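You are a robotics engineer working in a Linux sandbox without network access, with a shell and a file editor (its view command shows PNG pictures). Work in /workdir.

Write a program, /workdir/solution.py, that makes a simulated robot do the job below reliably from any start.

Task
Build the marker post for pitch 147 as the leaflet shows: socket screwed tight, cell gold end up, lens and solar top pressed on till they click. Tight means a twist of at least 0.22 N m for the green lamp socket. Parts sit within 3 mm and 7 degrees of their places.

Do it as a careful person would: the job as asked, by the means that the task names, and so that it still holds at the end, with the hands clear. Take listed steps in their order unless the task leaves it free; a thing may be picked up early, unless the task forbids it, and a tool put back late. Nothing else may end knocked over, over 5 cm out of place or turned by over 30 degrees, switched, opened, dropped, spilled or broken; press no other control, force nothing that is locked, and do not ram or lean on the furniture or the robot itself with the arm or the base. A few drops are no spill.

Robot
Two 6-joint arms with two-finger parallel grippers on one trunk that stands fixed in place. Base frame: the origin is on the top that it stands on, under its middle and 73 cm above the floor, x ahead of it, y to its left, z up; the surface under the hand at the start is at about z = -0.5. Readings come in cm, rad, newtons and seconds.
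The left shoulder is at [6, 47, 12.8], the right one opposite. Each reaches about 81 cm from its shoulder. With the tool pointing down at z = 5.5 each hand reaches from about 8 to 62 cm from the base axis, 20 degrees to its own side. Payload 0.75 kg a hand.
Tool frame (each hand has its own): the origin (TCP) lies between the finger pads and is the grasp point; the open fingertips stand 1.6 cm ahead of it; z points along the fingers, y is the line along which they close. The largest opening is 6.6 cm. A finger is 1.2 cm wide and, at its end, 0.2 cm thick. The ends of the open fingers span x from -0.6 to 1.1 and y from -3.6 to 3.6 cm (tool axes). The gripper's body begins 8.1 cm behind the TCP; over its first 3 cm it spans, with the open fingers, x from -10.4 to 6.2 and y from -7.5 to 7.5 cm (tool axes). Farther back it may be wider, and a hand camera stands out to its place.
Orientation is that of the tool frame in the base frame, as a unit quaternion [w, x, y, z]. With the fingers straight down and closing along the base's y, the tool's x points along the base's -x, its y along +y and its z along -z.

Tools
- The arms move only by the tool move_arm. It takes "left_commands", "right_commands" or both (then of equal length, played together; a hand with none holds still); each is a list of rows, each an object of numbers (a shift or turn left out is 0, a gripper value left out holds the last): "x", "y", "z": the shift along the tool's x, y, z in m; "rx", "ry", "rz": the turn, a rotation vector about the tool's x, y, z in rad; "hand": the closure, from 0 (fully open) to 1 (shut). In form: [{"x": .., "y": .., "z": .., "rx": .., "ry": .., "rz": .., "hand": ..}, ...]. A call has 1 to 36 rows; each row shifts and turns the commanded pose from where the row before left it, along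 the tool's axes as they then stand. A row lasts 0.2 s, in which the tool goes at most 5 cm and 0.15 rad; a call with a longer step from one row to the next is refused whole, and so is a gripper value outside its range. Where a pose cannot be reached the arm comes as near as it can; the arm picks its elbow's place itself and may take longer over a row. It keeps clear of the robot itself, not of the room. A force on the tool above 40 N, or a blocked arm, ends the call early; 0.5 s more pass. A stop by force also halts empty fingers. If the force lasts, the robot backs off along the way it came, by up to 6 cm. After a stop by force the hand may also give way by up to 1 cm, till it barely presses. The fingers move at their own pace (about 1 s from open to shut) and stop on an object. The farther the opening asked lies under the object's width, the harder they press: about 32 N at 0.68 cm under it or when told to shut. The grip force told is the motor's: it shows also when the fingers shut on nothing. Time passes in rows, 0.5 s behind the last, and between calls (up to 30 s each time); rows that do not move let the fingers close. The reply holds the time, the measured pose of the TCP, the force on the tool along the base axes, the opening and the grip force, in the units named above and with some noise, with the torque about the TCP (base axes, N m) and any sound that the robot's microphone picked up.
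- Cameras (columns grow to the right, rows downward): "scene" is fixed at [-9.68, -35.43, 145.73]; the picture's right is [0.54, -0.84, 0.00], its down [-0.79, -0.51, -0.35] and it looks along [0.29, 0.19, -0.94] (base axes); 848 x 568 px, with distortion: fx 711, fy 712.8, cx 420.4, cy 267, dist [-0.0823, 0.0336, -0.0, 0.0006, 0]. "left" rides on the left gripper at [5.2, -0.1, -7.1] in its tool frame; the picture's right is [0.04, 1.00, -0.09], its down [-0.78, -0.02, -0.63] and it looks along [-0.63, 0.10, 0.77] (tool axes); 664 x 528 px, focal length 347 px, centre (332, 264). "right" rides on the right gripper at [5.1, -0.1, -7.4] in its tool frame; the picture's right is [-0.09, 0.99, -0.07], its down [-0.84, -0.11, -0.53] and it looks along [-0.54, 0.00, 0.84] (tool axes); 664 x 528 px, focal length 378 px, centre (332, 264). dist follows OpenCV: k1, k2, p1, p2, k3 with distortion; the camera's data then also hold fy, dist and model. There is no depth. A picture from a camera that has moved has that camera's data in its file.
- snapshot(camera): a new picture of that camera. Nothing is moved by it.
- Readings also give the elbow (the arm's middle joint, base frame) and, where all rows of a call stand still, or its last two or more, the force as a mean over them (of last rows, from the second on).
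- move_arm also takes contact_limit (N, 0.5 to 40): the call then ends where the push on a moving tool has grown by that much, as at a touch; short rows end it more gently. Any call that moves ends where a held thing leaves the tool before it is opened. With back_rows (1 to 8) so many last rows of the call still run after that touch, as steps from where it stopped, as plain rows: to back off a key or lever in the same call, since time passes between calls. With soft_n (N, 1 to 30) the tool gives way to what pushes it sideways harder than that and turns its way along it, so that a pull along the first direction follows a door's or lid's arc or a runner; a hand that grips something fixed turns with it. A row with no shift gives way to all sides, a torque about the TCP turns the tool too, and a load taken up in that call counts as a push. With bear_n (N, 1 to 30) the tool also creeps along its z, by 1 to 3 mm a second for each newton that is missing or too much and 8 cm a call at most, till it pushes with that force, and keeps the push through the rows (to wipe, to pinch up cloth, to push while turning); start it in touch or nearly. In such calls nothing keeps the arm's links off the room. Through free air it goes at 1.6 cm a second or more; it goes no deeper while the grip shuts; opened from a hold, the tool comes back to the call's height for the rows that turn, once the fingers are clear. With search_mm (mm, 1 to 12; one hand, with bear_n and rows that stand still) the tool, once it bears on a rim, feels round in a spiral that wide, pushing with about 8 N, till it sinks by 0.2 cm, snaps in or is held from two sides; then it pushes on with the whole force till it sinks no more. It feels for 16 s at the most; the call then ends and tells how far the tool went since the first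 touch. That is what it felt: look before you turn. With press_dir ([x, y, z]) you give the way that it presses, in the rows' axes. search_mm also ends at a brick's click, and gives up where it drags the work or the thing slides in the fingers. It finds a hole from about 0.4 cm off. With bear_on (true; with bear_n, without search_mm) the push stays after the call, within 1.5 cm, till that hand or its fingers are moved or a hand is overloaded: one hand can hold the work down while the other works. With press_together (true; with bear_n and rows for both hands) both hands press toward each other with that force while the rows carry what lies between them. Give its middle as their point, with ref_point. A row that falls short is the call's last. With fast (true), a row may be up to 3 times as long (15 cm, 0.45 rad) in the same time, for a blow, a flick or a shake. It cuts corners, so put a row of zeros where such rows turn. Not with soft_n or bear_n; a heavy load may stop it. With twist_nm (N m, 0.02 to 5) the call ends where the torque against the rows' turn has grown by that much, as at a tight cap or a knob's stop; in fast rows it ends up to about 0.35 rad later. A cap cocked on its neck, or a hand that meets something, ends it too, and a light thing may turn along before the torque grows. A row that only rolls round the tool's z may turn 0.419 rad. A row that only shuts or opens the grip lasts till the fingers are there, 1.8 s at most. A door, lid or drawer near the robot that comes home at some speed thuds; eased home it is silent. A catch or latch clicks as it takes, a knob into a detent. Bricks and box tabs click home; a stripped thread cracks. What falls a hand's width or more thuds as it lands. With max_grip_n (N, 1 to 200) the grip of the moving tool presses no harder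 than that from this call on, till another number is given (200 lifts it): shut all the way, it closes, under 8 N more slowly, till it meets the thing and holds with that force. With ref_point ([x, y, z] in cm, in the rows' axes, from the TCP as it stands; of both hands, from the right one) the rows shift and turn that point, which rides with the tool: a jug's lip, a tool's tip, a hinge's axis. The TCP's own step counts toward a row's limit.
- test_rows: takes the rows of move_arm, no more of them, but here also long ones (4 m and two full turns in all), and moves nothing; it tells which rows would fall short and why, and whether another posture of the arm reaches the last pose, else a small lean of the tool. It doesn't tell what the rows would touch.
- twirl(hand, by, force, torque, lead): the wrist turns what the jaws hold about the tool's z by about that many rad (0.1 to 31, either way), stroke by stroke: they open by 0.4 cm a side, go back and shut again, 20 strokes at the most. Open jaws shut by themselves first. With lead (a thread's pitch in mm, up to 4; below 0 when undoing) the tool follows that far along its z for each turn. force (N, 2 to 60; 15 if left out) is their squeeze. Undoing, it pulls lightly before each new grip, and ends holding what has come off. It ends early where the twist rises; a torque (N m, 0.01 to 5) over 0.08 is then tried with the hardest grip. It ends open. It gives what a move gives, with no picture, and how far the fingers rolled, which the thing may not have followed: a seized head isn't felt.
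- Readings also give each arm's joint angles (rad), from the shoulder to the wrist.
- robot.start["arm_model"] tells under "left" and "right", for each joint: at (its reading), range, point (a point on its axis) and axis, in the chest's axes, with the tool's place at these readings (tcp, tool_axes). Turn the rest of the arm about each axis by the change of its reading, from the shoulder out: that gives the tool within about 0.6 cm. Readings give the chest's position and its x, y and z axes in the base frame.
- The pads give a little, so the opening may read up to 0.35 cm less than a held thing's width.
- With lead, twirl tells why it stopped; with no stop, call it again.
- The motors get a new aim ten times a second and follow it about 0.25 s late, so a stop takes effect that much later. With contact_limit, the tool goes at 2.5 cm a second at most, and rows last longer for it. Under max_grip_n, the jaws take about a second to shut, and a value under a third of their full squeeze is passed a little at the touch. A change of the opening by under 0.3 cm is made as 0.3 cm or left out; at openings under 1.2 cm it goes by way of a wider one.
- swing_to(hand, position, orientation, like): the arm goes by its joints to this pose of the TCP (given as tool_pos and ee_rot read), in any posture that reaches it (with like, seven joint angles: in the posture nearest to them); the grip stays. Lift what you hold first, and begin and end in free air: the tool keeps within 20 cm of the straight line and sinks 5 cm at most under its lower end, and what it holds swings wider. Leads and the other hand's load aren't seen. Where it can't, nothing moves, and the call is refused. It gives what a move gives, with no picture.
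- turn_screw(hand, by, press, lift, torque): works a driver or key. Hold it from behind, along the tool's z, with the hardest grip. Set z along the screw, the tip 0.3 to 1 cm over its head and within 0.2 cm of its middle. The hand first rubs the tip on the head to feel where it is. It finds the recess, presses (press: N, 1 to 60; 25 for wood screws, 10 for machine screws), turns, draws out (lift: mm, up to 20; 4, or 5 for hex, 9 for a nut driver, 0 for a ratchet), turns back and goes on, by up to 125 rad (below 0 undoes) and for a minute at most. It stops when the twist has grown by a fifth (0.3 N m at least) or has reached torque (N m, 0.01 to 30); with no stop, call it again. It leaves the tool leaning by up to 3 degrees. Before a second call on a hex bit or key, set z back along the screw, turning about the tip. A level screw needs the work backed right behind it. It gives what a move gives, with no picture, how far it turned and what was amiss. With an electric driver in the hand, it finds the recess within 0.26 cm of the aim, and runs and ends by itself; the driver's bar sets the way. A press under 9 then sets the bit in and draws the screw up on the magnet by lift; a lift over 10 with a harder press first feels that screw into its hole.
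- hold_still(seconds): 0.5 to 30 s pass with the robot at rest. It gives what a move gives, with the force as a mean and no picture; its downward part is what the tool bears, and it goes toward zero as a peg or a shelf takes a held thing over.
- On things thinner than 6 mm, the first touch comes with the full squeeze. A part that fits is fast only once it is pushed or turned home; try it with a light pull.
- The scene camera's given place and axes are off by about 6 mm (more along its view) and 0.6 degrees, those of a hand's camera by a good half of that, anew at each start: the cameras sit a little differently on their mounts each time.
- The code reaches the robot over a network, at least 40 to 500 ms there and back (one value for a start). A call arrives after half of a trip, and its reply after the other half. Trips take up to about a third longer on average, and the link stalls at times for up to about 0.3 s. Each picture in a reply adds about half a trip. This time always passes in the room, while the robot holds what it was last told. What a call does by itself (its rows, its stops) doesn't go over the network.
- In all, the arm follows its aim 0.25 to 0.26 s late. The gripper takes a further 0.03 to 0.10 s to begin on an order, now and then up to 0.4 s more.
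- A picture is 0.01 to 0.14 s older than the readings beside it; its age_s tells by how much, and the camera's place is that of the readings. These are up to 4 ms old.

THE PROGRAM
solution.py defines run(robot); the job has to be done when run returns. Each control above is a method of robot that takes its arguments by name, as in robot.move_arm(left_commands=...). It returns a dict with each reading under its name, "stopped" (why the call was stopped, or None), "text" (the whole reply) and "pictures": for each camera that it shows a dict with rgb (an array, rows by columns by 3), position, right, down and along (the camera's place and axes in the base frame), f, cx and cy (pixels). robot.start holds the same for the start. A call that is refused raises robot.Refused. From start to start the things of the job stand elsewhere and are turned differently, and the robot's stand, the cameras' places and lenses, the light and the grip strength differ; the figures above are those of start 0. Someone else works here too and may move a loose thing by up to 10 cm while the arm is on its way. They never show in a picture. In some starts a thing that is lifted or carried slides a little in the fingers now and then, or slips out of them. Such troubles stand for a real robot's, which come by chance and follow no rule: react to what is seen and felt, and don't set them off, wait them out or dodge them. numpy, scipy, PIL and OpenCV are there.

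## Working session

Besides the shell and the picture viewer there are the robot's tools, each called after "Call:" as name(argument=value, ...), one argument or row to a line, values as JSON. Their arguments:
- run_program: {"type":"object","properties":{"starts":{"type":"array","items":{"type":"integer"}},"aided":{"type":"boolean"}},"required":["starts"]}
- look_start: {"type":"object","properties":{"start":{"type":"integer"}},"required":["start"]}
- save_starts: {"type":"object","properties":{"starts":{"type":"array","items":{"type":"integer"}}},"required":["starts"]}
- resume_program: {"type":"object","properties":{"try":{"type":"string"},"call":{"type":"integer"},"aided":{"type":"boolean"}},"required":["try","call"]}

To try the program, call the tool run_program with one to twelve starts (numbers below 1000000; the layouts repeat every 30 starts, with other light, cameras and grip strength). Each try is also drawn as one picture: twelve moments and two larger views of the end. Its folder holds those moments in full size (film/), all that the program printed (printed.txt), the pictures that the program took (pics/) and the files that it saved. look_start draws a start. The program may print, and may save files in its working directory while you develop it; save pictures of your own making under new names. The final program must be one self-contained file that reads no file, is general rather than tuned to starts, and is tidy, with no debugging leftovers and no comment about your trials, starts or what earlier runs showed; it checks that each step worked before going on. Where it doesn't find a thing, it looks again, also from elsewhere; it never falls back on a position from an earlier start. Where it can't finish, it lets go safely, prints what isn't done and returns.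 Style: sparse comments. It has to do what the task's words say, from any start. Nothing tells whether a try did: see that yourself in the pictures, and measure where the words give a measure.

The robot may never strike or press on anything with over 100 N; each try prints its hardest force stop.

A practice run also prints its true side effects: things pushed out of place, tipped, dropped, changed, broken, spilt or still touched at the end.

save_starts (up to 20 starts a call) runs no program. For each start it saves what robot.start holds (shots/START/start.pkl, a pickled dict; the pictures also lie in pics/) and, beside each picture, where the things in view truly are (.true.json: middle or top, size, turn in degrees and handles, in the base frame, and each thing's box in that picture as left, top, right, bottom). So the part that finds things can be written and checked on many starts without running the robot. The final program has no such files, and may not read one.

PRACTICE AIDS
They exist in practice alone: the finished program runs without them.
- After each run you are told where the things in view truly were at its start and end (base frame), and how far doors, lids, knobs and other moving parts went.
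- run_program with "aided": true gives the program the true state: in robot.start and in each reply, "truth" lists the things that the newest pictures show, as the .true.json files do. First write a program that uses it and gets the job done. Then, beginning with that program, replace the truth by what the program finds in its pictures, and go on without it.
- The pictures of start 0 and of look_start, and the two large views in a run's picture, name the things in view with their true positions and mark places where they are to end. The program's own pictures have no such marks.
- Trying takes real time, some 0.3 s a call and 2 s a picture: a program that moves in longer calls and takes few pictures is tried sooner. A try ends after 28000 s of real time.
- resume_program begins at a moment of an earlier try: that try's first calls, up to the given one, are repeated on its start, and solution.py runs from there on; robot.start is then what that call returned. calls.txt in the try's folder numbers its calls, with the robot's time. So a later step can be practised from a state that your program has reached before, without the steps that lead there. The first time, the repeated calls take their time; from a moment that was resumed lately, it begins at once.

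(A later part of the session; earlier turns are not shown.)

View /tmp/m.png

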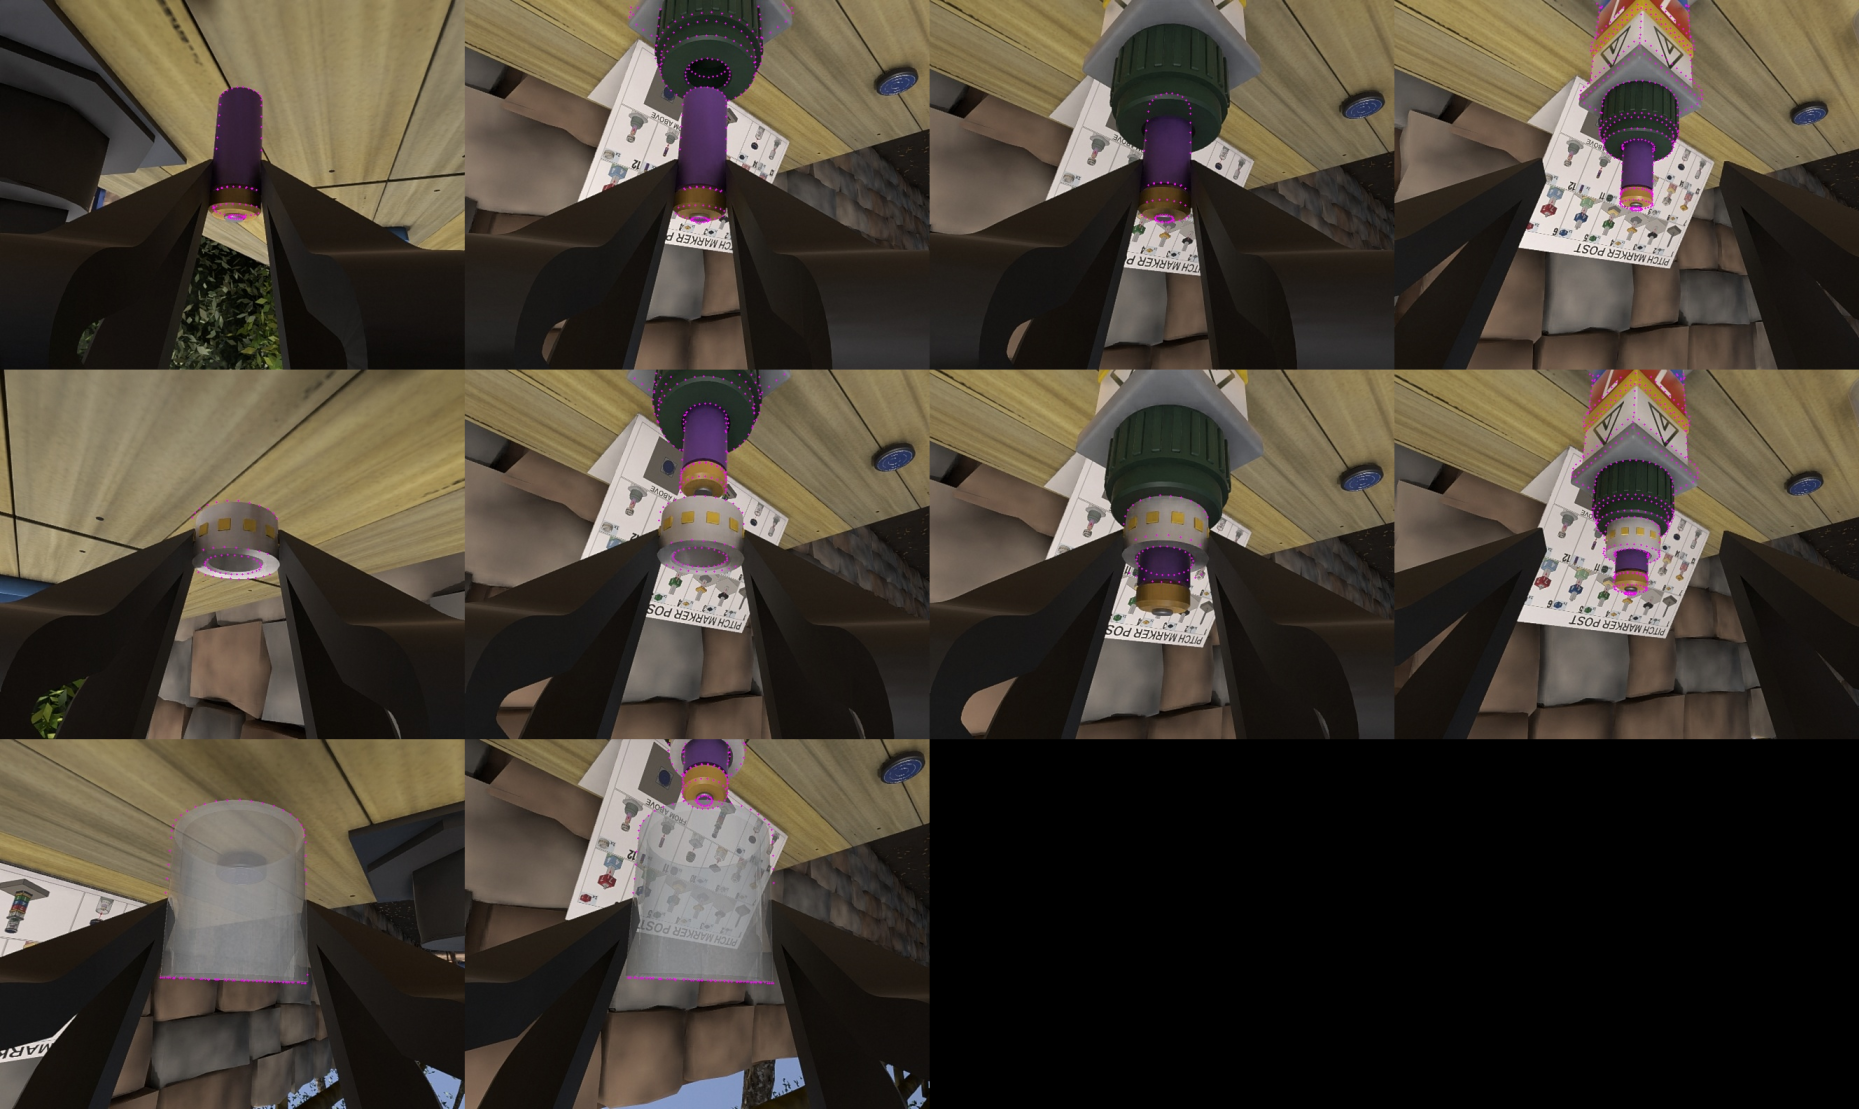

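```bash
cd /workdir && ls -la . src dev && wc -l src/*.py dev/*.py && cat src/a_geom.py
```

```text
.:
total 80
drwxr-xr-x  8 agent agent  4096 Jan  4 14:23 .
drwxr-xr-x 22 root  root   4096 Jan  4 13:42 ..
drwxr-xr-x  2 agent agent  4096 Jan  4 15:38 dev
drwxr-xr-x  2 agent agent  4096 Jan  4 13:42 pics
drwxr-xr-x 19 agent agent  4096 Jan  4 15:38 runs
drwxr-xr-x 42 agent agent  4096 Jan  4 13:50 shots
-rw-r--r--  1 agent agent 45921 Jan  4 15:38 solution.py
drwxr-xr-x  2 agent agent  4096 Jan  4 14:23 src
drwxr-xr-x  3 agent agent  4096 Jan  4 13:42 start0

dev:
total 98092
drwxr-xr-x 2 agent agent     4096 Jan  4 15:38 .
drwxr-xr-x 8 agent agent     4096 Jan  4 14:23 ..
-rw-r--r-- 1 agent agent 11777561 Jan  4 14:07 ba.pkl
-rw-r--r-- 1 agent agent     3698 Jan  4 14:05 ba.py
-rw-r--r-- 1 agent agent     3631 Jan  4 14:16 cal.pkl
-rw-r--r-- 1 agent agent     1605 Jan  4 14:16 cal.py
-rw-r--r-- 1 agent agent     1135 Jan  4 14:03 campose.py
-rw-r--r-- 1 agent agent  1486330 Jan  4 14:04 cp_004_start0.pkl
-rw-r--r-- 1 agent agent  3852366 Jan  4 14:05 cp_005_start0.pkl
-rw-r--r-- 1 agent agent  3968693 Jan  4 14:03 cp_005_start2.pkl
-rw-r--r-- 1 agent agent  3501126 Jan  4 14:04 cp_005_start5.pkl
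-rw-r--r-- 1 agent agent      688 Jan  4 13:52 e1.py
-rw-r--r-- 1 agent agent     1793 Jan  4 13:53 e2.py
-rw-r--r-- 1 agent agent     2761 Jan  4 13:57 e3.py
-rw-r--r-- 1 agent agent     1408 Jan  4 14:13 e4.py
-rw-r--r-- 1 agent agent     1025 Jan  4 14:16 e5.py
-rw-r--r-- 1 agent agent     1592 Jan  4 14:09 errm.py
-rw-r--r-- 1 agent agent 75730960 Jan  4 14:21 fing.pkl
-rw-r--r-- 1 agent agent     1680 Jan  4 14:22 fingfit.py
-rw-r--r-- 1 agent agent     3495 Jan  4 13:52 kin0.py
-rw-r--r-- 1 agent agent     2039 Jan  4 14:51 lag.py
-rw-r--r-- 1 agent agent      984 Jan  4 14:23 mkcal.py
-rw-r--r-- 1 agent agent      598 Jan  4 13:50 mont.py
-rw-r--r-- 1 agent agent     1217 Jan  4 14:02 util.py
-rw-r--r-- 1 agent agent     8096 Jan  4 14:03 vis0.py
-rw-r--r-- 1 agent agent     7015 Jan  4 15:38 x0.py
-rw-r--r-- 1 agent agent      447 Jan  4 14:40 x1.py
-rw-r--r-- 1 agent agent     3211 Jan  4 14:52 x2.py
-rw-r--r-- 1 agent agent     1105 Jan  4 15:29 x2h.py
-rw-r--r-- 1 agent agent     1202 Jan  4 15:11 x3.py
-rw-r--r-- 1 agent agent     1552 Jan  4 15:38 x4.py
-rw-r--r-- 1 agent agent     7441 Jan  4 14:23 xcal.py

src:
total 44
drwxr-xr-x 2 agent agent  4096 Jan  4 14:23 .
drwxr-xr-x 8 agent agent  4096 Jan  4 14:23 ..
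-rw-r--r-- 1 agent agent  4727 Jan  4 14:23 a_geom.py
-rw-r--r-- 1 agent agent  7908 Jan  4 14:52 b_arm.py
-rw-r--r-- 1 agent agent 11955 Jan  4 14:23 c_vision.py
-rw-r--r-- 1 agent agent  4218 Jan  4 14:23 d_plan.py
  155 src/a_geom.py
  167 src/b_arm.py
  248 src/c_vision.py
   94 src/d_plan.py
   59 dev/ba.py
   21 dev/cal.py
   18 dev/campose.py
   14 dev/e1.py
   27 dev/e2.py
   41 dev/e3.py
   27 dev/e4.py
   19 dev/e5.py
   20 dev/errm.py
   23 dev/fingfit.py
   57 dev/kin0.py
   32 dev/lag.py
   14 dev/mkcal.py
   12 dev/mont.py
   25 dev/util.py
  130 dev/vis0.py
  102 dev/x0.py
   10 dev/x1.py
   42 dev/x2.py
   15 dev/x2h.py
   16 dev/x3.py
   18 dev/x4.py
    1 dev/xcal.py
 1407 total
"""Builds the marker post in the order that its leaflet shows. Lengths are in cm, poses are 4 x 4 matrices."""
import itertools
from collections import namedtuple
from functools import lru_cache

import cv2
import numpy as np
from numpy.linalg import inv, norm
from scipy.optimize import least_squares
from scipy.spatial.transform import Rotation

X, Y, Z = range(3)
UP = np.array([0., 0., 1.])
DEG = np.pi / 180
EYE = np.eye(4)
rng = np.random.default_rng(0)


class Trouble(Exception):
    """A step did not work."""


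# ---------------------------------------------------------------- geometry

def frame(axes, origin):
    pose = np.eye(4)
    pose[:3, :3], pose[:3, 3] = axes, origin
    return pose


def shift(x=0., y=0., z=0.):
    return frame(EYE[:3, :3], (x, y, z))


def spin(axis, angle):
    i, j = (axis + 1) % 3, (axis + 2) % 3
    pose = np.zeros(np.shape(angle) + (4, 4))
    pose[..., axis, axis] = pose[..., 3, 3] = 1
    pose[..., i, i] = pose[..., j, j] = np.cos(angle)
    pose[..., j, i] = np.sin(angle)
    pose[..., i, j] = -pose[..., j, i]
    return pose


def twist(v):
    return frame(cv2.Rodrigues(np.array(v[3:], float))[0], v[:3])


def untwist(pose):
    return np.r_[pose[:3, 3], Rotation.from_matrix(pose[:3, :3]).as_rotvec()]


def apply(pose, points):
    return np.asarray(points) @ pose[:3, :3].T + pose[:3, 3]


def apply_each(poses, points):
    return points @ poses[..., :3, :3].swapaxes(-1, -2) + poses[..., None, :3, 3]


def unit(v):
    return v / np.maximum(norm(v, axis=-1, keepdims=True), 1e-9)


def yaw_of(pose):
    return np.arctan2(pose[1, 0], pose[0, 0])


def lean_of(pose):
    return np.arccos(np.clip(pose[2, 2], -1, 1))


def wrap(angle, period=2 * np.pi):
    return (angle + period / 2) % period - period / 2


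def between(a, b, step=1.):
    """Poses on the straight way from a to b, without a."""
    v = untwist(inv(a) @ b)
    n = int(max(norm(v[:3]), 20 * norm(v[3:])) / step) + 1
    return np.array([a @ twist(v * i / n) for i in range(1, n + 1)])


Box = namedtuple("Box", "pose half radius")


def distance(boxes, points):
    """Signed distance from each point to the nearest box; a box's upright edges are rounded by its radius."""
    flat = points.reshape(-1, 3)
    nearest = np.full(len(flat), 99.)
    for box in boxes:
        d = abs((flat - box.pose[:3, 3]) @ box.pose[:3, :3]) - box.half
        out = np.maximum(d, 0)
        side = np.hypot(out[:, X], out[:, Y]) + np.minimum(np.maximum(d[:, X], d[:, Y]), 0) - box.radius
        gap = np.hypot(np.maximum(side, 0), out[:, Z]) + np.minimum(np.maximum(side, d[:, Z]), 0)
        nearest = np.minimum(nearest, gap)
    return nearest.reshape(points.shape[:-1])


# ---------------------------------------------------------------- the parts

Solid = namedtuple("Solid", "square r z0 z1 hole bevel")


def sleeve(r, height):
    return Solid(True, r, 0, height, 1.04, .13),


SHAPES = {
    "foot": (Solid(True, 8, 0, 3.33, 0, .24), Solid(True, .985, 3.33, 21.43, 0, .05),
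             Solid(False, .48, 21.43, 22.88, 0, .08)),
    "plinth": sleeve(2.8, 1.78), "band": sleeve(2.58, 1.18), "cover": sleeve(2.81, .98),
    "green": sleeve(2.41, 3.18), "blue": sleeve(2.41, 3.18), "red": sleeve(2.41, 3.18), "tent": sleeve(2.41, 3.18),
    "socket": (Solid(False, 2.35, 0, 2.17, 0, .06), Solid(False, 2.07, 2.17, 2.95, .97, .12)),
    "cell": (Solid(False, .88, 0, 4.13, 0, .02), Solid(False, .88, 4.13, 4.76, 0, .05),
             Solid(False, .3, 4.76, 5, 0, 0)),
    "ring": (Solid(False, 1.54, 0, 1.55, .95, 0),),
    "lens": (Solid(False, 2.445, 0, 5.07, 2.125, 0),),
    "top": (Solid(False, 2.82, .63, 1.75, 0, .15),) + tuple(Solid(False, r, 1.8, 1.8, 0, 0) for r in (2.4, 1.68, .9)),
}


class Thing:
    """A part or the foot. Its frame has the origin in the middle of its underside and z along its axis."""

    def __init__(self, kind, pose, scale):
        self.kind, self.pose, self.scale = kind, pose, scale
        self.fitted = False

    @property
    def shape(self):
        return [Solid(s.square, *(self.scale * v for v in s[1:])) for s in SHAPES[self.kind]]

    @property
    def square(self):
        return SHAPES[self.kind][0].square

    @property
    def radius(self):
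        return self.shape[0].r

    @property
    def height(self):
        return self.shape[-1].z1

    @property
    def middle(self):
        return apply(self.pose, UP * self.height / 2)

    def boxes(self):
        solids = self.shape if self.kind == "foot" else [Solid(self.square, self.radius, 0, self.height, 0, 0)]
        return [Box(self.pose @ shift(z=(s.z0 + s.z1) / 2), (s.r * s.square, s.r * s.square, (s.z1 - s.z0) / 2),
                    s.r * (not s.square)) for s in solids]
```

```bash
cd /workdir && cat src/b_arm.py
```

```text
# ---------------------------------------------------------------- the arms

LOW = np.array([-3.054, -1.815, .035, -3.054, .1, -3.054])
HIGH = np.array([3.054, 1.22, 3.106, 3.054, 2.199, 3.054])
ELBOW, WRIST, HAND = shift(5.955, 0, 30), shift(z=30), shift(z=19.97)
MASSES = (.8, (4, 0, 21, 1)), (.75, (0, 0, 18, 1)), (.8, (-1.8, 0, -10.5, 1))
SAG = np.array([0, 2.1, 2.6, 17, 8, 0]) / 1000
PLAY = .0015
OPEN = 6.6
PINCH = np.array([.3, 0, 1.3])

# Balls (x, y, z, radius) that cover the links.
UPPER_BALLS = np.array([(0, 0, z, 4.5) for z in (12, 18, 24, 30)])
FORE_BALLS = np.array([(0, 0, z, 4.5) for z in (0, 6, 12, 18, 24, 30)])
HAND_BALLS = np.array([(-.5, 0, -16, 3.8), (-1.7, 0, -11.8, 3), (-5.5, 0, -12, 1.6)]
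                      + [(0, y, -8.8, 2.3) for y in (-6, -3, 0, 3, 6)]
                      + [(x, y, z, 1.5) for x, z in ((-9.6, -11), (-7.8, -11.9)) for y in (-1, 1)])
FINGER_BALLS = np.array([(.3, .1, 1.1, .55), (.3, .5, 0, .85), (.3, 1, -1.6, 1.3),
                         (1.6, 1.4, -4, 1.5), (-1.2, 1.4, -4, 1.5), (0, 1.6, -6.2, 2.2)])


def chain(q):
    """Frames of upper arm, forearm and tool, seen from the shoulder."""
    a = np.moveaxis(q, -1, 0)
    upper = spin(Z, a[0]) @ spin(Y, a[1])
    fore = upper @ ELBOW @ spin(Y, a[2])
    return upper, fore, fore @ WRIST @ spin(Z, a[3]) @ spin(Y, a[4]) @ spin(Z, a[5]) @ HAND


def unchain(tool):
    """Joint angles for a tool frame; the elbow is straight where it is too far away."""
    w = tool[..., :3, 3] - HAND[Z, 3] * tool[..., :3, Z]
    upper, kink, fore = norm(ELBOW[:3, 3]), np.arctan2(ELBOW[X, 3], ELBOW[Z, 3]), WRIST[Z, 3]
    bend = np.arccos(np.clip(((w * w).sum(-1) - upper ** 2 - fore ** 2) / (2 * upper * fore), -1, 1))
    waist = np.arctan2(w[..., Y], w[..., X])
    pitch = (np.arctan2(norm(w[..., :2], axis=-1), w[..., Z])
             - np.arctan2(fore * np.sin(bend), upper + fore * np.cos(bend)))
    m = spin(Y, -pitch - bend) @ spin(Z, -waist) @ tool
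    return np.stack([waist, pitch - kink, bend + kink, np.arctan2(m[..., Y, Z], m[..., X, Z]),
                     np.arccos(np.clip(m[..., Z, Z], -1, 1)), np.arctan2(m[..., Z, Y], -m[..., Z, X])], -1)


def gravity(q):
    """Joint torques that carry the arm's weight."""
    links = chain(q[..., None, :] + 1e-5 * np.eye(7, 6))
    energy = sum(.0981 * mass * (link @ centre)[..., Z] for link, (mass, centre) in zip(links, MASSES))
    return (energy[..., :6] - energy[..., 6:]) / 1e-5


def leeway(q):
    """How far the joints are from their limits and the elbow from being straight."""
    return np.minimum(np.minimum(q - LOW, HIGH - q).min(-1), (q[..., 2] - .4) / 2)


def attitude(heading, tilt):
    """The tool pointing down, leaning by tilt so that the fingers point to the camera's side, which is heading."""
    return spin(Z, heading) @ spin(Y, np.pi - tilt) @ spin(Z, np.pi)


class Arm:
    def __init__(self, robot, side):
        self.robot, self.side = robot, side
        self.outward = 1 if side == "left" else -1
        self.shoulder = shift(6, 47 * self.outward, 12.81)
        self.errors = np.zeros(12)
        self.load = self.hold = None
        self.sounds = ""
        self.read(robot.start)
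        self.aim = self.q + SAG * gravity(self.q)
        self.friction, self.sense = np.array([0, .0021, .002, 0, 0, 0]), np.zeros(6)
        self.mount = self.told_mount = inv(self.told) @ camera_frame(robot.start["pictures"][side])

    def read(self, reply):
        axes = Rotation.from_quat(reply[self.side + "_ee_rot"], scalar_first=True).as_matrix()
        self.told = frame(axes, reply[self.side + "_tool_pos"])
        self.q = unchain(inv(self.shoulder) @ self.told)
        self.width = reply[self.side + "_grip_width"]
        self.force = np.array(reply[self.side + "_ft_force"])
        self.torque = np.array(reply[self.side + "_ft_torque"])

    def links(self, q, errors=None):
        """True link frames at the joint readings q; errors are those of the shoulder's frame and of the readings."""
        errors = self.errors if errors is None else errors
        base = self.shoulder @ twist(errors[:6])
        return [base @ link for link in chain(q + errors[6:])]

    def solve(self, tool):
        return unchain(inv(self.shoulder @ twist(self.errors[:6])) @ tool) - self.errors[6:]

    @property
    def tool(self):
        return self.links(self.q)[2]

    def hand_balls(self, width, fingers=True):
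        finger = FINGER_BALLS[0 if fingers else 3:] + [0, width / 2, 0, 0]
        return np.vstack([HAND_BALLS, np.r_[self.mount[:3, 3] - .3 * self.mount[:3, Z], .9],
                          finger, finger * [1, -1, 1, 1]])

    def balls(self, q, hand):
        sets = UPPER_BALLS, FORE_BALLS, hand
        centres = [apply_each(link, balls[:, :3]) for link, balls in zip(self.links(q), sets)]
        return np.concatenate(centres, -2), np.concatenate(sets)[:, 3]

    def rows(self, path):
        poses = chain(np.vstack([self.aim, path]))[2]
        rows = []
        for a, b in zip(poses, poses[1:]):
            for c in between(a, b, 2.9):
                rows.append(dict(zip(("x", "y", "z", "rx", "ry", "rz"),
                                     (untwist(inv(a) @ c) / [100, 100, 100, 1, 1, 1]).tolist())))
                a = c
        return rows

    def send(self, path, closure=None, **options):
        """Plays joint aims as rows; a call that ends early or falls short is trouble."""
        rows = self.rows(path)
        if closure is not None:
            rows[0]["hand"] = float(closure)
        for i in range(0, len(rows), 36):
            reply = self.robot.move_arm(**{self.side + "_commands": rows[i:i + 36]}, **options)
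            self.read(reply)
            self.reply = reply
            if reply["stopped"] or "out of reach" in reply["text"]:
                self.aim = self.q
                raise Trouble(f"the {self.side} arm stopped: {reply['stopped'] or 'out of reach'}")
        self.aim = path[-1]

    def follow(self, path, learn=.25, **options):
        """Tracks joint readings, leading each joint by its dead band and learning from where it comes to rest."""
        path = np.asarray(path)
        weight = gravity(path)
        sense = np.tanh(np.diff(np.vstack([self.q, path]), axis=0) / .002)
        self.send(path + SAG * weight + (PLAY + self.friction * abs(weight)) * sense, **options)
        short = np.clip(path[-1] - self.q, -.02, .02)
        self.aim = self.aim - learn * short
        turned = (self.friction > 0) & (self.sense * sense[-1] < -.5)
        self.friction[turned] = np.clip(self.friction + learn * short * sense[-1] / (abs(weight[-1]) + 3),
                                        .0005, .006)[turned]
        self.sense = sense[-1]

    def line(self, goal, step=1., learn=.25, **options):
        path = self.solve(between(self.tool, goal, step))
        if leeway(path).min() < min(.015, leeway(self.q) - .01) or abs(np.diff(np.vstack([self.q, path]), axis=0)).max() > 1:
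            raise Trouble(f"the {self.side} arm cannot go straight there")
        self.follow(path, learn, **options)

    def settle(self, goal, slack=(.1, .1, .1), turn=.012, tries=12):
        """Corrects until the pinch point is where the goal has it; slack is along the base's axes."""
        for _ in range(tries):
            miss = apply(self.tool, PINCH) - apply(goal, PINCH)
            if (abs(miss) < slack).all() and norm(untwist(inv(goal) @ self.tool)[3:]) < turn:
                return True
            self.line(goal, learn=.2)
        return False

    def grip(self, width, **options):
        self.send([self.aim] * 3, closure=np.clip(1 - width / OPEN, 0, 1), **options)

    def rest(self, seconds=.5):
        self.reply = self.robot.hold_still(seconds=seconds)
        self.read(self.reply)

    def look(self):
        self.rest()
        return View(self, self.robot.snapshot(camera=self.side)["pictures"][self.side])
```

```bash
cd /workdir && cat src/c_vision.py src/d_plan.py
```

```text
# ---------------------------------------------------------------- edges in pictures

FINGER_EDGES = np.array([[(1.643, 1.996, -2.5), (.83, .16, 1.59)], [(.83, 0, 1.59), (-.156, 0, 1.6)],
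                         [(-.156, 0, 1.6), (-2.014, .513, -3.5)]])
FINGER_HULLS = (np.array([(.83, .16, 1.6), (.83, 0, 1.6), (-.16, 0, 1.6), (-2.6, .66, -5), (1.9, 2.55, -3.7),
                          (1.9, .5, -3.7), (-2.6, 2.5, -5)]),
                np.array([(x, y, z) for x, z in ((1.9, -2.8), (2.9, -3.8), (3.2, -4.7), (2.9, -5.7), (-2.7, -5),
                                                 (-2, -8)) for y in (.55, 2.65)]))


def camera_frame(picture):
    axes = np.stack([picture["right"], picture["down"], picture["along"]], 1)
    return frame(Rotation.from_matrix(axes).as_matrix(), picture["position"])


def both_fingers(points, width):
    return [(points + [0, width / 2, 0]) * [1, side, 1] for side in (1, -1)]


@lru_cache(None)
def loop(square, n):
    """Points round a unit square or circle, with their outward normals and their tangents."""
    if square:
        normal = np.repeat([[1., 0, 0], [0, 1, 0], [-1, 0, 0], [0, -1, 0]], n, 0)
        tangent = np.cross(UP, normal)
        return normal + tangent * np.tile(np.linspace(-.85, .85, n), 4)[:, None], normal, tangent
    angle = (np.arange(4 * n) + .5) * np.pi / 2 / n
    normal = np.c_[np.cos(angle), np.sin(angle), 0 * angle]
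    return normal, normal, np.cross(UP, normal)


def crossing(square, r, points, rays):
    """Where rays enter and leave an endless upright prism."""
    p, v = points[:, :2], rays[:, :2]
    if square:
        a, b = (-r - p) / v, (r - p) / v
        return np.minimum(a, b).max(1), np.maximum(a, b).min(1)
    a, b = (v * v).sum(1), (p * v).sum(1)
    d = b * b - a * ((p * p).sum(1) - r * r)
    root = np.sign(d) * np.sqrt(abs(d))
    return (-b - root) / a, (-b + root) / a


def hidden(shape, points, eye, grow=-.02):
    rays = eye - points
    rays[abs(rays) < 1e-6] = 1e-6
    covered = np.zeros(len(points), bool)
    for s in shape:
        if s.z1 > s.z0:
            g = grow - .45 * s.bevel * (grow < 0)
            a, b = (s.z0 - g - points[:, Z]) / rays[:, Z], (s.z1 + g - points[:, Z]) / rays[:, Z]
            enter, leave = crossing(s.square, s.r + g, points, rays)
            enter = np.maximum(np.maximum(enter, np.minimum(a, b)), 0)
            leave = np.minimum(np.minimum(leave, np.maximum(a, b)), 1)
            hit = leave > enter
            if s.hole:
                hole_enter, hole_leave = crossing(s.square, s.hole - grow, points, rays)
                hit &= (hole_enter > enter) | (hole_leave < leave)
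            covered |= hit
    return covered


def outline(shape, eye):
    """Points, tangents and weights of the edges of a shape that can be seen from the eye."""
    found = []

    def edge(corner, tangent, face_a, face_b, bevel):
        ray = eye - corner
        sees_a, sees_b = (ray * face_a).sum(1) > 0, (ray * face_b).sum(1) > 0
        across, out = unit(np.cross(tangent, ray)), unit(face_a + face_b)
        graze = np.where((sees_a != sees_b)[:, None], across * np.sign((across * out).sum(1))[:, None], out)
        found.append((corner + bevel * (graze - face_a - face_b), tangent,
                      np.where(sees_a != sees_b, 1, (.5 if bevel else 1) * (sees_a & sees_b))))

    for s in shape:
        ring, normal, tangent = loop(s.square, int(np.clip(4.5 * s.r, 6, 18)))
        edge(ring * s.r + UP * s.z1, tangent, normal, UP, s.bevel)
        if s.z1 - s.z0 < .3:
            continue
        edge(ring * s.r + UP * s.z0, tangent, normal, -UP, s.bevel)
        if s.hole:
            ring, normal, tangent = loop(s.square, int(np.clip(4.5 * s.hole, 7, 18)))
            edge(ring * s.hole + UP * s.z1, tangent, -normal, UP, 0)
            edge(ring * s.hole + UP * s.z0, tangent, -normal, -UP, 0)
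        n = int(np.clip(2 * (s.z1 - s.z0), 3, 20))
        levels = (s.z0 + (s.z1 - s.z0) * (np.arange(n) + .5) / n)[:, None] * UP
        if s.square:
            _, a, b = loop(True, n)
            edge(s.r * (a + b) + np.tile(levels, (4, 1)), UP + 0 * a, a, b, s.bevel)
        elif norm(eye[:2]) > s.r:
            for side in (-1, 1):
                angle = np.arctan2(eye[Y], eye[X]) + side * np.arccos(s.r / norm(eye[:2]))
                found.append((levels + [s.r * np.cos(angle), s.r * np.sin(angle), 0], UP + 0 * levels, np.ones(n)))
    points, tangents, weights = map(np.concatenate, zip(*found))
    keep = (weights > 0) & (abs((unit(eye - points) * tangents).sum(1)) < .97) & ~hidden(shape, points, eye)
    return points[keep], tangents[keep], weights[keep]


def sample(image, uv):
    uv = np.asarray(uv, np.float32)
    flat = uv.reshape(-1, 2)
    grid = np.resize(flat, (len(flat) // 1024 + 1, min(len(flat) + 1, 1024), 2))
    values = cv2.remap(image, grid, None, cv2.INTER_LINEAR)
    return values.reshape(-1, *image.shape[2:])[:len(flat)].reshape(uv.shape[:-1] + image.shape[2:])


@lru_cache(12)
def slopes(view):
    image = cv2.GaussianBlur(view.rgb.astype(np.float32), (0, 0), .7)
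    gain = 1 / (8 * (25 + cv2.GaussianBlur(image.mean(2), (0, 0), 5)))[..., None]
    return cv2.Sobel(image, -1, 1, 0) * gain, cv2.Sobel(image, -1, 0, 1) * gain


class View:
    """A picture from a hand's camera."""

    def __init__(self, arm, picture):
        self.arm, self.rgb, self.f = arm, picture["rgb"], picture["f"]
        self.centre = np.array([picture["cx"], picture["cy"]]) - .5
        self.q, self.width = arm.q, arm.width
        self.mask_fingers()

    def mask_fingers(self):
        free = np.zeros(self.rgb.shape[:2], np.uint8)
        free[1:-1, 1:-1] = 1
        for hull in FINGER_HULLS:
            for points in both_fingers(hull, self.width):
                uv = self.pixels(apply(inv(self.arm.mount), points))
                cv2.fillConvexPoly(free, cv2.convexHull(uv.round().astype(np.int32)), 0)
        self.free = cv2.erode(free, np.ones((9, 9)))

    @property
    def tool(self):
        return self.arm.links(self.q)[2]

    @property
    def pose(self):
        return self.tool @ self.arm.mount

    def pixels(self, seen):
        return seen[..., :2] / np.maximum(seen[..., 2:], .1) * self.f + self.centre

    def project(self, points):
        return self.pixels(apply(inv(self.pose), points))

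    def strength(self, uv, normals):
        """Contrast across edges with the given normals; uv has a row of places for each normal."""
        gx, gy = (sample(g, uv) for g in slopes(self))
        nx, ny = normals.T.astype(np.float32)[..., None, None]
        across = ((gx * nx + gy * ny) ** 2).sum(2)
        return np.sqrt(across) * (across / ((gx * gx + gy * gy).sum(2) + 1e-6)) ** 2 * sample(self.free, uv)

    def seek(self, uv, normals, reach):
        """Offset to the likeliest edge along each normal, and the trust in it."""
        offsets = np.arange(-np.ceil(reach) - 1, np.ceil(reach) + 1.5)
        g = self.strength(uv[:, None] + offsets[:, None] * normals[:, None], normals)
        a, b, c = g[:, :-2], g[:, 1:-1], g[:, 2:]
        peak = (b > a) & (b >= c) & (b > .008)
        best = np.arange(len(g)), (peak * b / (b + .12) * np.exp(-(offsets[1:-1] / reach) ** 2)).argmax(1)
        a, b, c = a[best], b[best], c[best]
        fraction = np.clip(.5 * (a - c) / np.minimum(a - 2 * b + c, -1e-9), -1, 1)
        return offsets[best[1] + 1] + fraction, peak[best] * b / (b + .03)

    def edges(self, thing, pose, others=()):
        """The thing's visible edge points (in its own frame), their pixels, pixel normals and weights."""
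        camera = self.pose
        relative = inv(camera) @ pose
        points, tangents, weights = outline(thing.shape, inv(relative)[:3, 3])
        seen = apply(relative, points)
        uv = self.pixels(seen)
        keep = (seen[:, Z] > 2) & (sample(self.free, uv) > 0)
        ray = unit(pose[:3, 3] - camera[:3, 3])
        for other in others:
            near = other.kind == "foot" or thing.kind == "foot" or norm(np.cross(other.middle - camera[:3, 3], ray)) < 10
            if near and other is not thing and other.kind != "lens":
                back = inv(other.pose)
                keep &= ~hidden(other.shape, apply(back @ pose, points), apply(back, camera[:3, 3]),
                                -.02 if other.fitted and thing.fitted else .1)
        return points[keep], uv[keep], pixel_normals(seen, tangents @ relative[:3, :3].T)[keep], weights[keep]

    def gradient(self, relative, points, normals):
        """Change of the pixels along their normals with a twist of the points' frame."""
        seen = apply(relative, points)
        g = np.c_[normals, -(normals * seen[:, :2]).sum(1) / seen[:, Z]] * self.f / seen[:, 2:] @ relative[:3, :3]
        return np.c_[g, np.cross(points, g)]


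def pixel_normals(seen, tangents):
    t = unit(tangents[:, :2] * seen[:, 2:] - seen[:, :2] * tangents[:, 2:])
    return np.c_[-t[:, Y], t[:, X]]


def robust_step(gradient, offsets, weights, width, stiffness, pull):
    """Least squares that discounts outliers, with a prior that pulls the step toward pull."""
    step = np.zeros(gradient.shape[1])
    for _ in range(5):
        trust = weights / (1 + ((offsets - gradient @ step) / width) ** 2) ** 2
        step = np.linalg.solve(gradient.T @ (gradient * trust[:, None]) + stiffness,
                               gradient.T @ (trust * offsets) + stiffness @ pull)
    return step, trust


def fit(things, views, others, doubt, pivot=None, reaches=(12, 8, 5, 3, 2, 2)):
    """The motion that best lays the things' edges on those in the views, and the share of the edges that then match.

    doubt tells how far the things may have shifted along and turned about the axes of the pivot frame."""
    pivot = shift(*things[0].middle) if pivot is None else pivot
    change, share = EYE, 0.
    for reach in reaches:
        found = []
        for view, thing in itertools.product(views, things):
            local = inv(pivot) @ thing.pose
            points, uv, normals, weights = view.edges(thing, pivot @ change @ local, others)
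            if len(points):
                offsets, trust = view.seek(uv, normals, reach)
                found.append((view.gradient(inv(view.pose) @ pivot @ change, apply(local, points), normals),
                              offsets, trust * weights, weights))
        if sum(len(f[1]) for f in found) < 15:
            return EYE, 0.
        gradient, offsets, trust, weights = map(np.concatenate, zip(*found))
        step, trust = robust_step(gradient, offsets, trust, .3 * reach + .4, np.diag(np.power(doubt, -2.)),
                                  -untwist(change))
        change, share = change @ twist(step), trust.sum() / weights.sum()
    return pivot @ change @ inv(pivot), share


def find_mount(arm, views):
    """Sets the camera's true place on the hand from the open fingers, which stay sharp in the mean of many views."""
    rgb = np.exp(sum(np.log(view.rgb + np.float32(8)) for view in views) / len(views))
    mean = View(arm, dict(rgb=rgb, f=views[0].f, cx=views[0].centre[X] + .5, cy=views[0].centre[Y] + .5))
    mean.free[5:-5, 5:-5] = 1
    ends = np.concatenate(both_fingers(FINGER_EDGES, OPEN))
    points = np.concatenate([np.linspace(a, b, 18)[2:-2] for a, b in ends])
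    tangents = np.repeat(unit(ends[:, 1] - ends[:, 0]), 14, 0)
    change = EYE
    for reach in (40, 30, 20, 12, 6, 3, 2):
        relative = inv(arm.told_mount) @ change
        seen = apply(relative, points)
        normals = pixel_normals(seen, tangents @ relative[:3, :3].T)
        offsets, trust = mean.seek(mean.pixels(seen), normals, reach)
        step, _ = robust_step(mean.gradient(relative, points, normals), offsets, trust ** 2, reach / 2,
                              np.diag([1.] * 3 + [3e4] * 3), -untwist(change))
        change = change @ twist(step)
    arm.mount = inv(change) @ arm.told_mount
    for view in views:
        view.mask_fingers()


# ---------------------------------------------------------------- moving clear of things

MAST = [Box(shift(z=3), (0, 0, 5), 5.8), Box(shift(-8, 0, 33) @ spin(Y, -.31), (0, 0, 28), 3),
        Box(shift(-14, 0, 62), (6, 6, 9), 3)]


class Space:
    """What one arm has to keep clear of."""

    def __init__(self, bench, arm, skip=()):
        self.arm, self.table = arm, bench.table
        self.boxes = MAST + bench.fixtures + [box for thing in bench.things if thing not in skip
                                              and thing is not arm.load for box in thing.boxes()]
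        self.bases = []
        for other in bench.arms:
            x, y, _ = other.shoulder[:3, 3]
            self.bases += [Box(shift(x - 3.7, y, 0), (16.3, 11, 1), 0), Box(shift(x - 4, y, 4), (4, 0, 4.5), 7.5),
                           Box(shift(x, y, 12), (0, 0, 4), 6)]
            if other is not arm:
                centres, radii = other.balls(other.q, np.array([(-2, 0, -10, 10), (0, 0, -2, 5.5)]))
                self.boxes += [Box(shift(*c), (0, 0, r), r) for c, r in zip(centres, radii)]

    def clearance(self, q, hand):
        centres, radii = self.arm.balls(q, hand)
        gap = np.minimum(distance(self.boxes, centres), centres[..., Z] - self.table) - radii
        links, own = centres[..., :len(radii) - len(hand) - 2, :], centres[..., -len(hand):, :]
        to_links = norm(own[..., None, :] - links[..., None, :, :], axis=-1).min(-1) - 3
        return np.minimum(gap.min(-1), (np.minimum(distance(self.bases, own), to_links) - hand[:, 3]).min(-1))

    def route(self, goal, hand, margin):
        """Corners of a free way in joint space, found by growing a tree from each end."""
        ends = np.array([self.arm.q, goal])
        tight = self.clearance(ends, hand) - .3

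        def free(a, b):
            q = np.linspace(a, b, int(span(a, b) / 2) + 2)
            need = np.minimum((tight + .15 * span(q[:, None], ends)).min(1), margin)
            return (self.clearance(q, hand) >= need).all()

        trees = [[[ends[0]]], [[ends[1]]]]
        for attempt in range(500):
            spread = min(attempt * .02, .8) * np.array([.5, .7, .7, 1, 1, 1])
            via = ends[0] + rng.uniform() * (ends[1] - ends[0]) + rng.normal(0, spread)
            via = np.clip(via, LOW + .05, HIGH - .05) if attempt else via
            if attempt and (leeway(via) < .04 or self.clearance(via, hand) < margin):
                continue
            joined = 0
            for tree in trees:
                branch = min(tree, key=lambda way: span(way[-1], via))
                if free(branch[-1], via):
                    tree.append(branch + [via])
                    joined += 1
            if joined == 2:
                way, i = trees[0][-1] + trees[1][-1][-2::-1], 1
                while i < len(way) - 1:
                    if free(way[i - 1], way[i + 1]):
                        del way[i]
                    else:
                        i += 1
                return way
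        raise Trouble(f"no free way for the {self.arm.side} arm")


def span(a, b):
    """Roughly how far the hand moves between two postures."""
    return norm((a - b) * [50, 50, 45, 25, 25, 20], axis=-1)


def load_balls(thing, hold):
    r = min(thing.radius, thing.height / 2) * 1.2
    ring = loop(thing.square, 3)[0] * max(thing.radius - .7 * r, 0)
    points = np.vstack([ring + UP * z for z in (.8 * r, thing.height - .8 * r)])
    return np.c_[apply(hold, points), np.full(len(points), r)]


def travel(bench, arm, goal, margin=3.):
    """Takes the arm to a posture through free air."""
    hand = arm.hand_balls(arm.width)
    if arm.load:
        hand = np.vstack([hand, load_balls(arm.load, arm.hold)])
    for attempt in range(3):
        way = Space(bench, arm).route(goal, hand, margin + 2 * attempt)
        path = []
        for a, b in zip(way, way[1:]):
            eased = (1 - np.cos(np.linspace(0, np.pi, int(span(a, b) / 1.9) + 3)[1:])) / 2
            path.extend(a + (b - a) * eased[:, None])
        try:
            return arm.follow(path, learn=.4)
        except Trouble:
            if arm.reply["stopped"]:
                raise
    raise Trouble(f"the {arm.side} arm cannot get there")
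```

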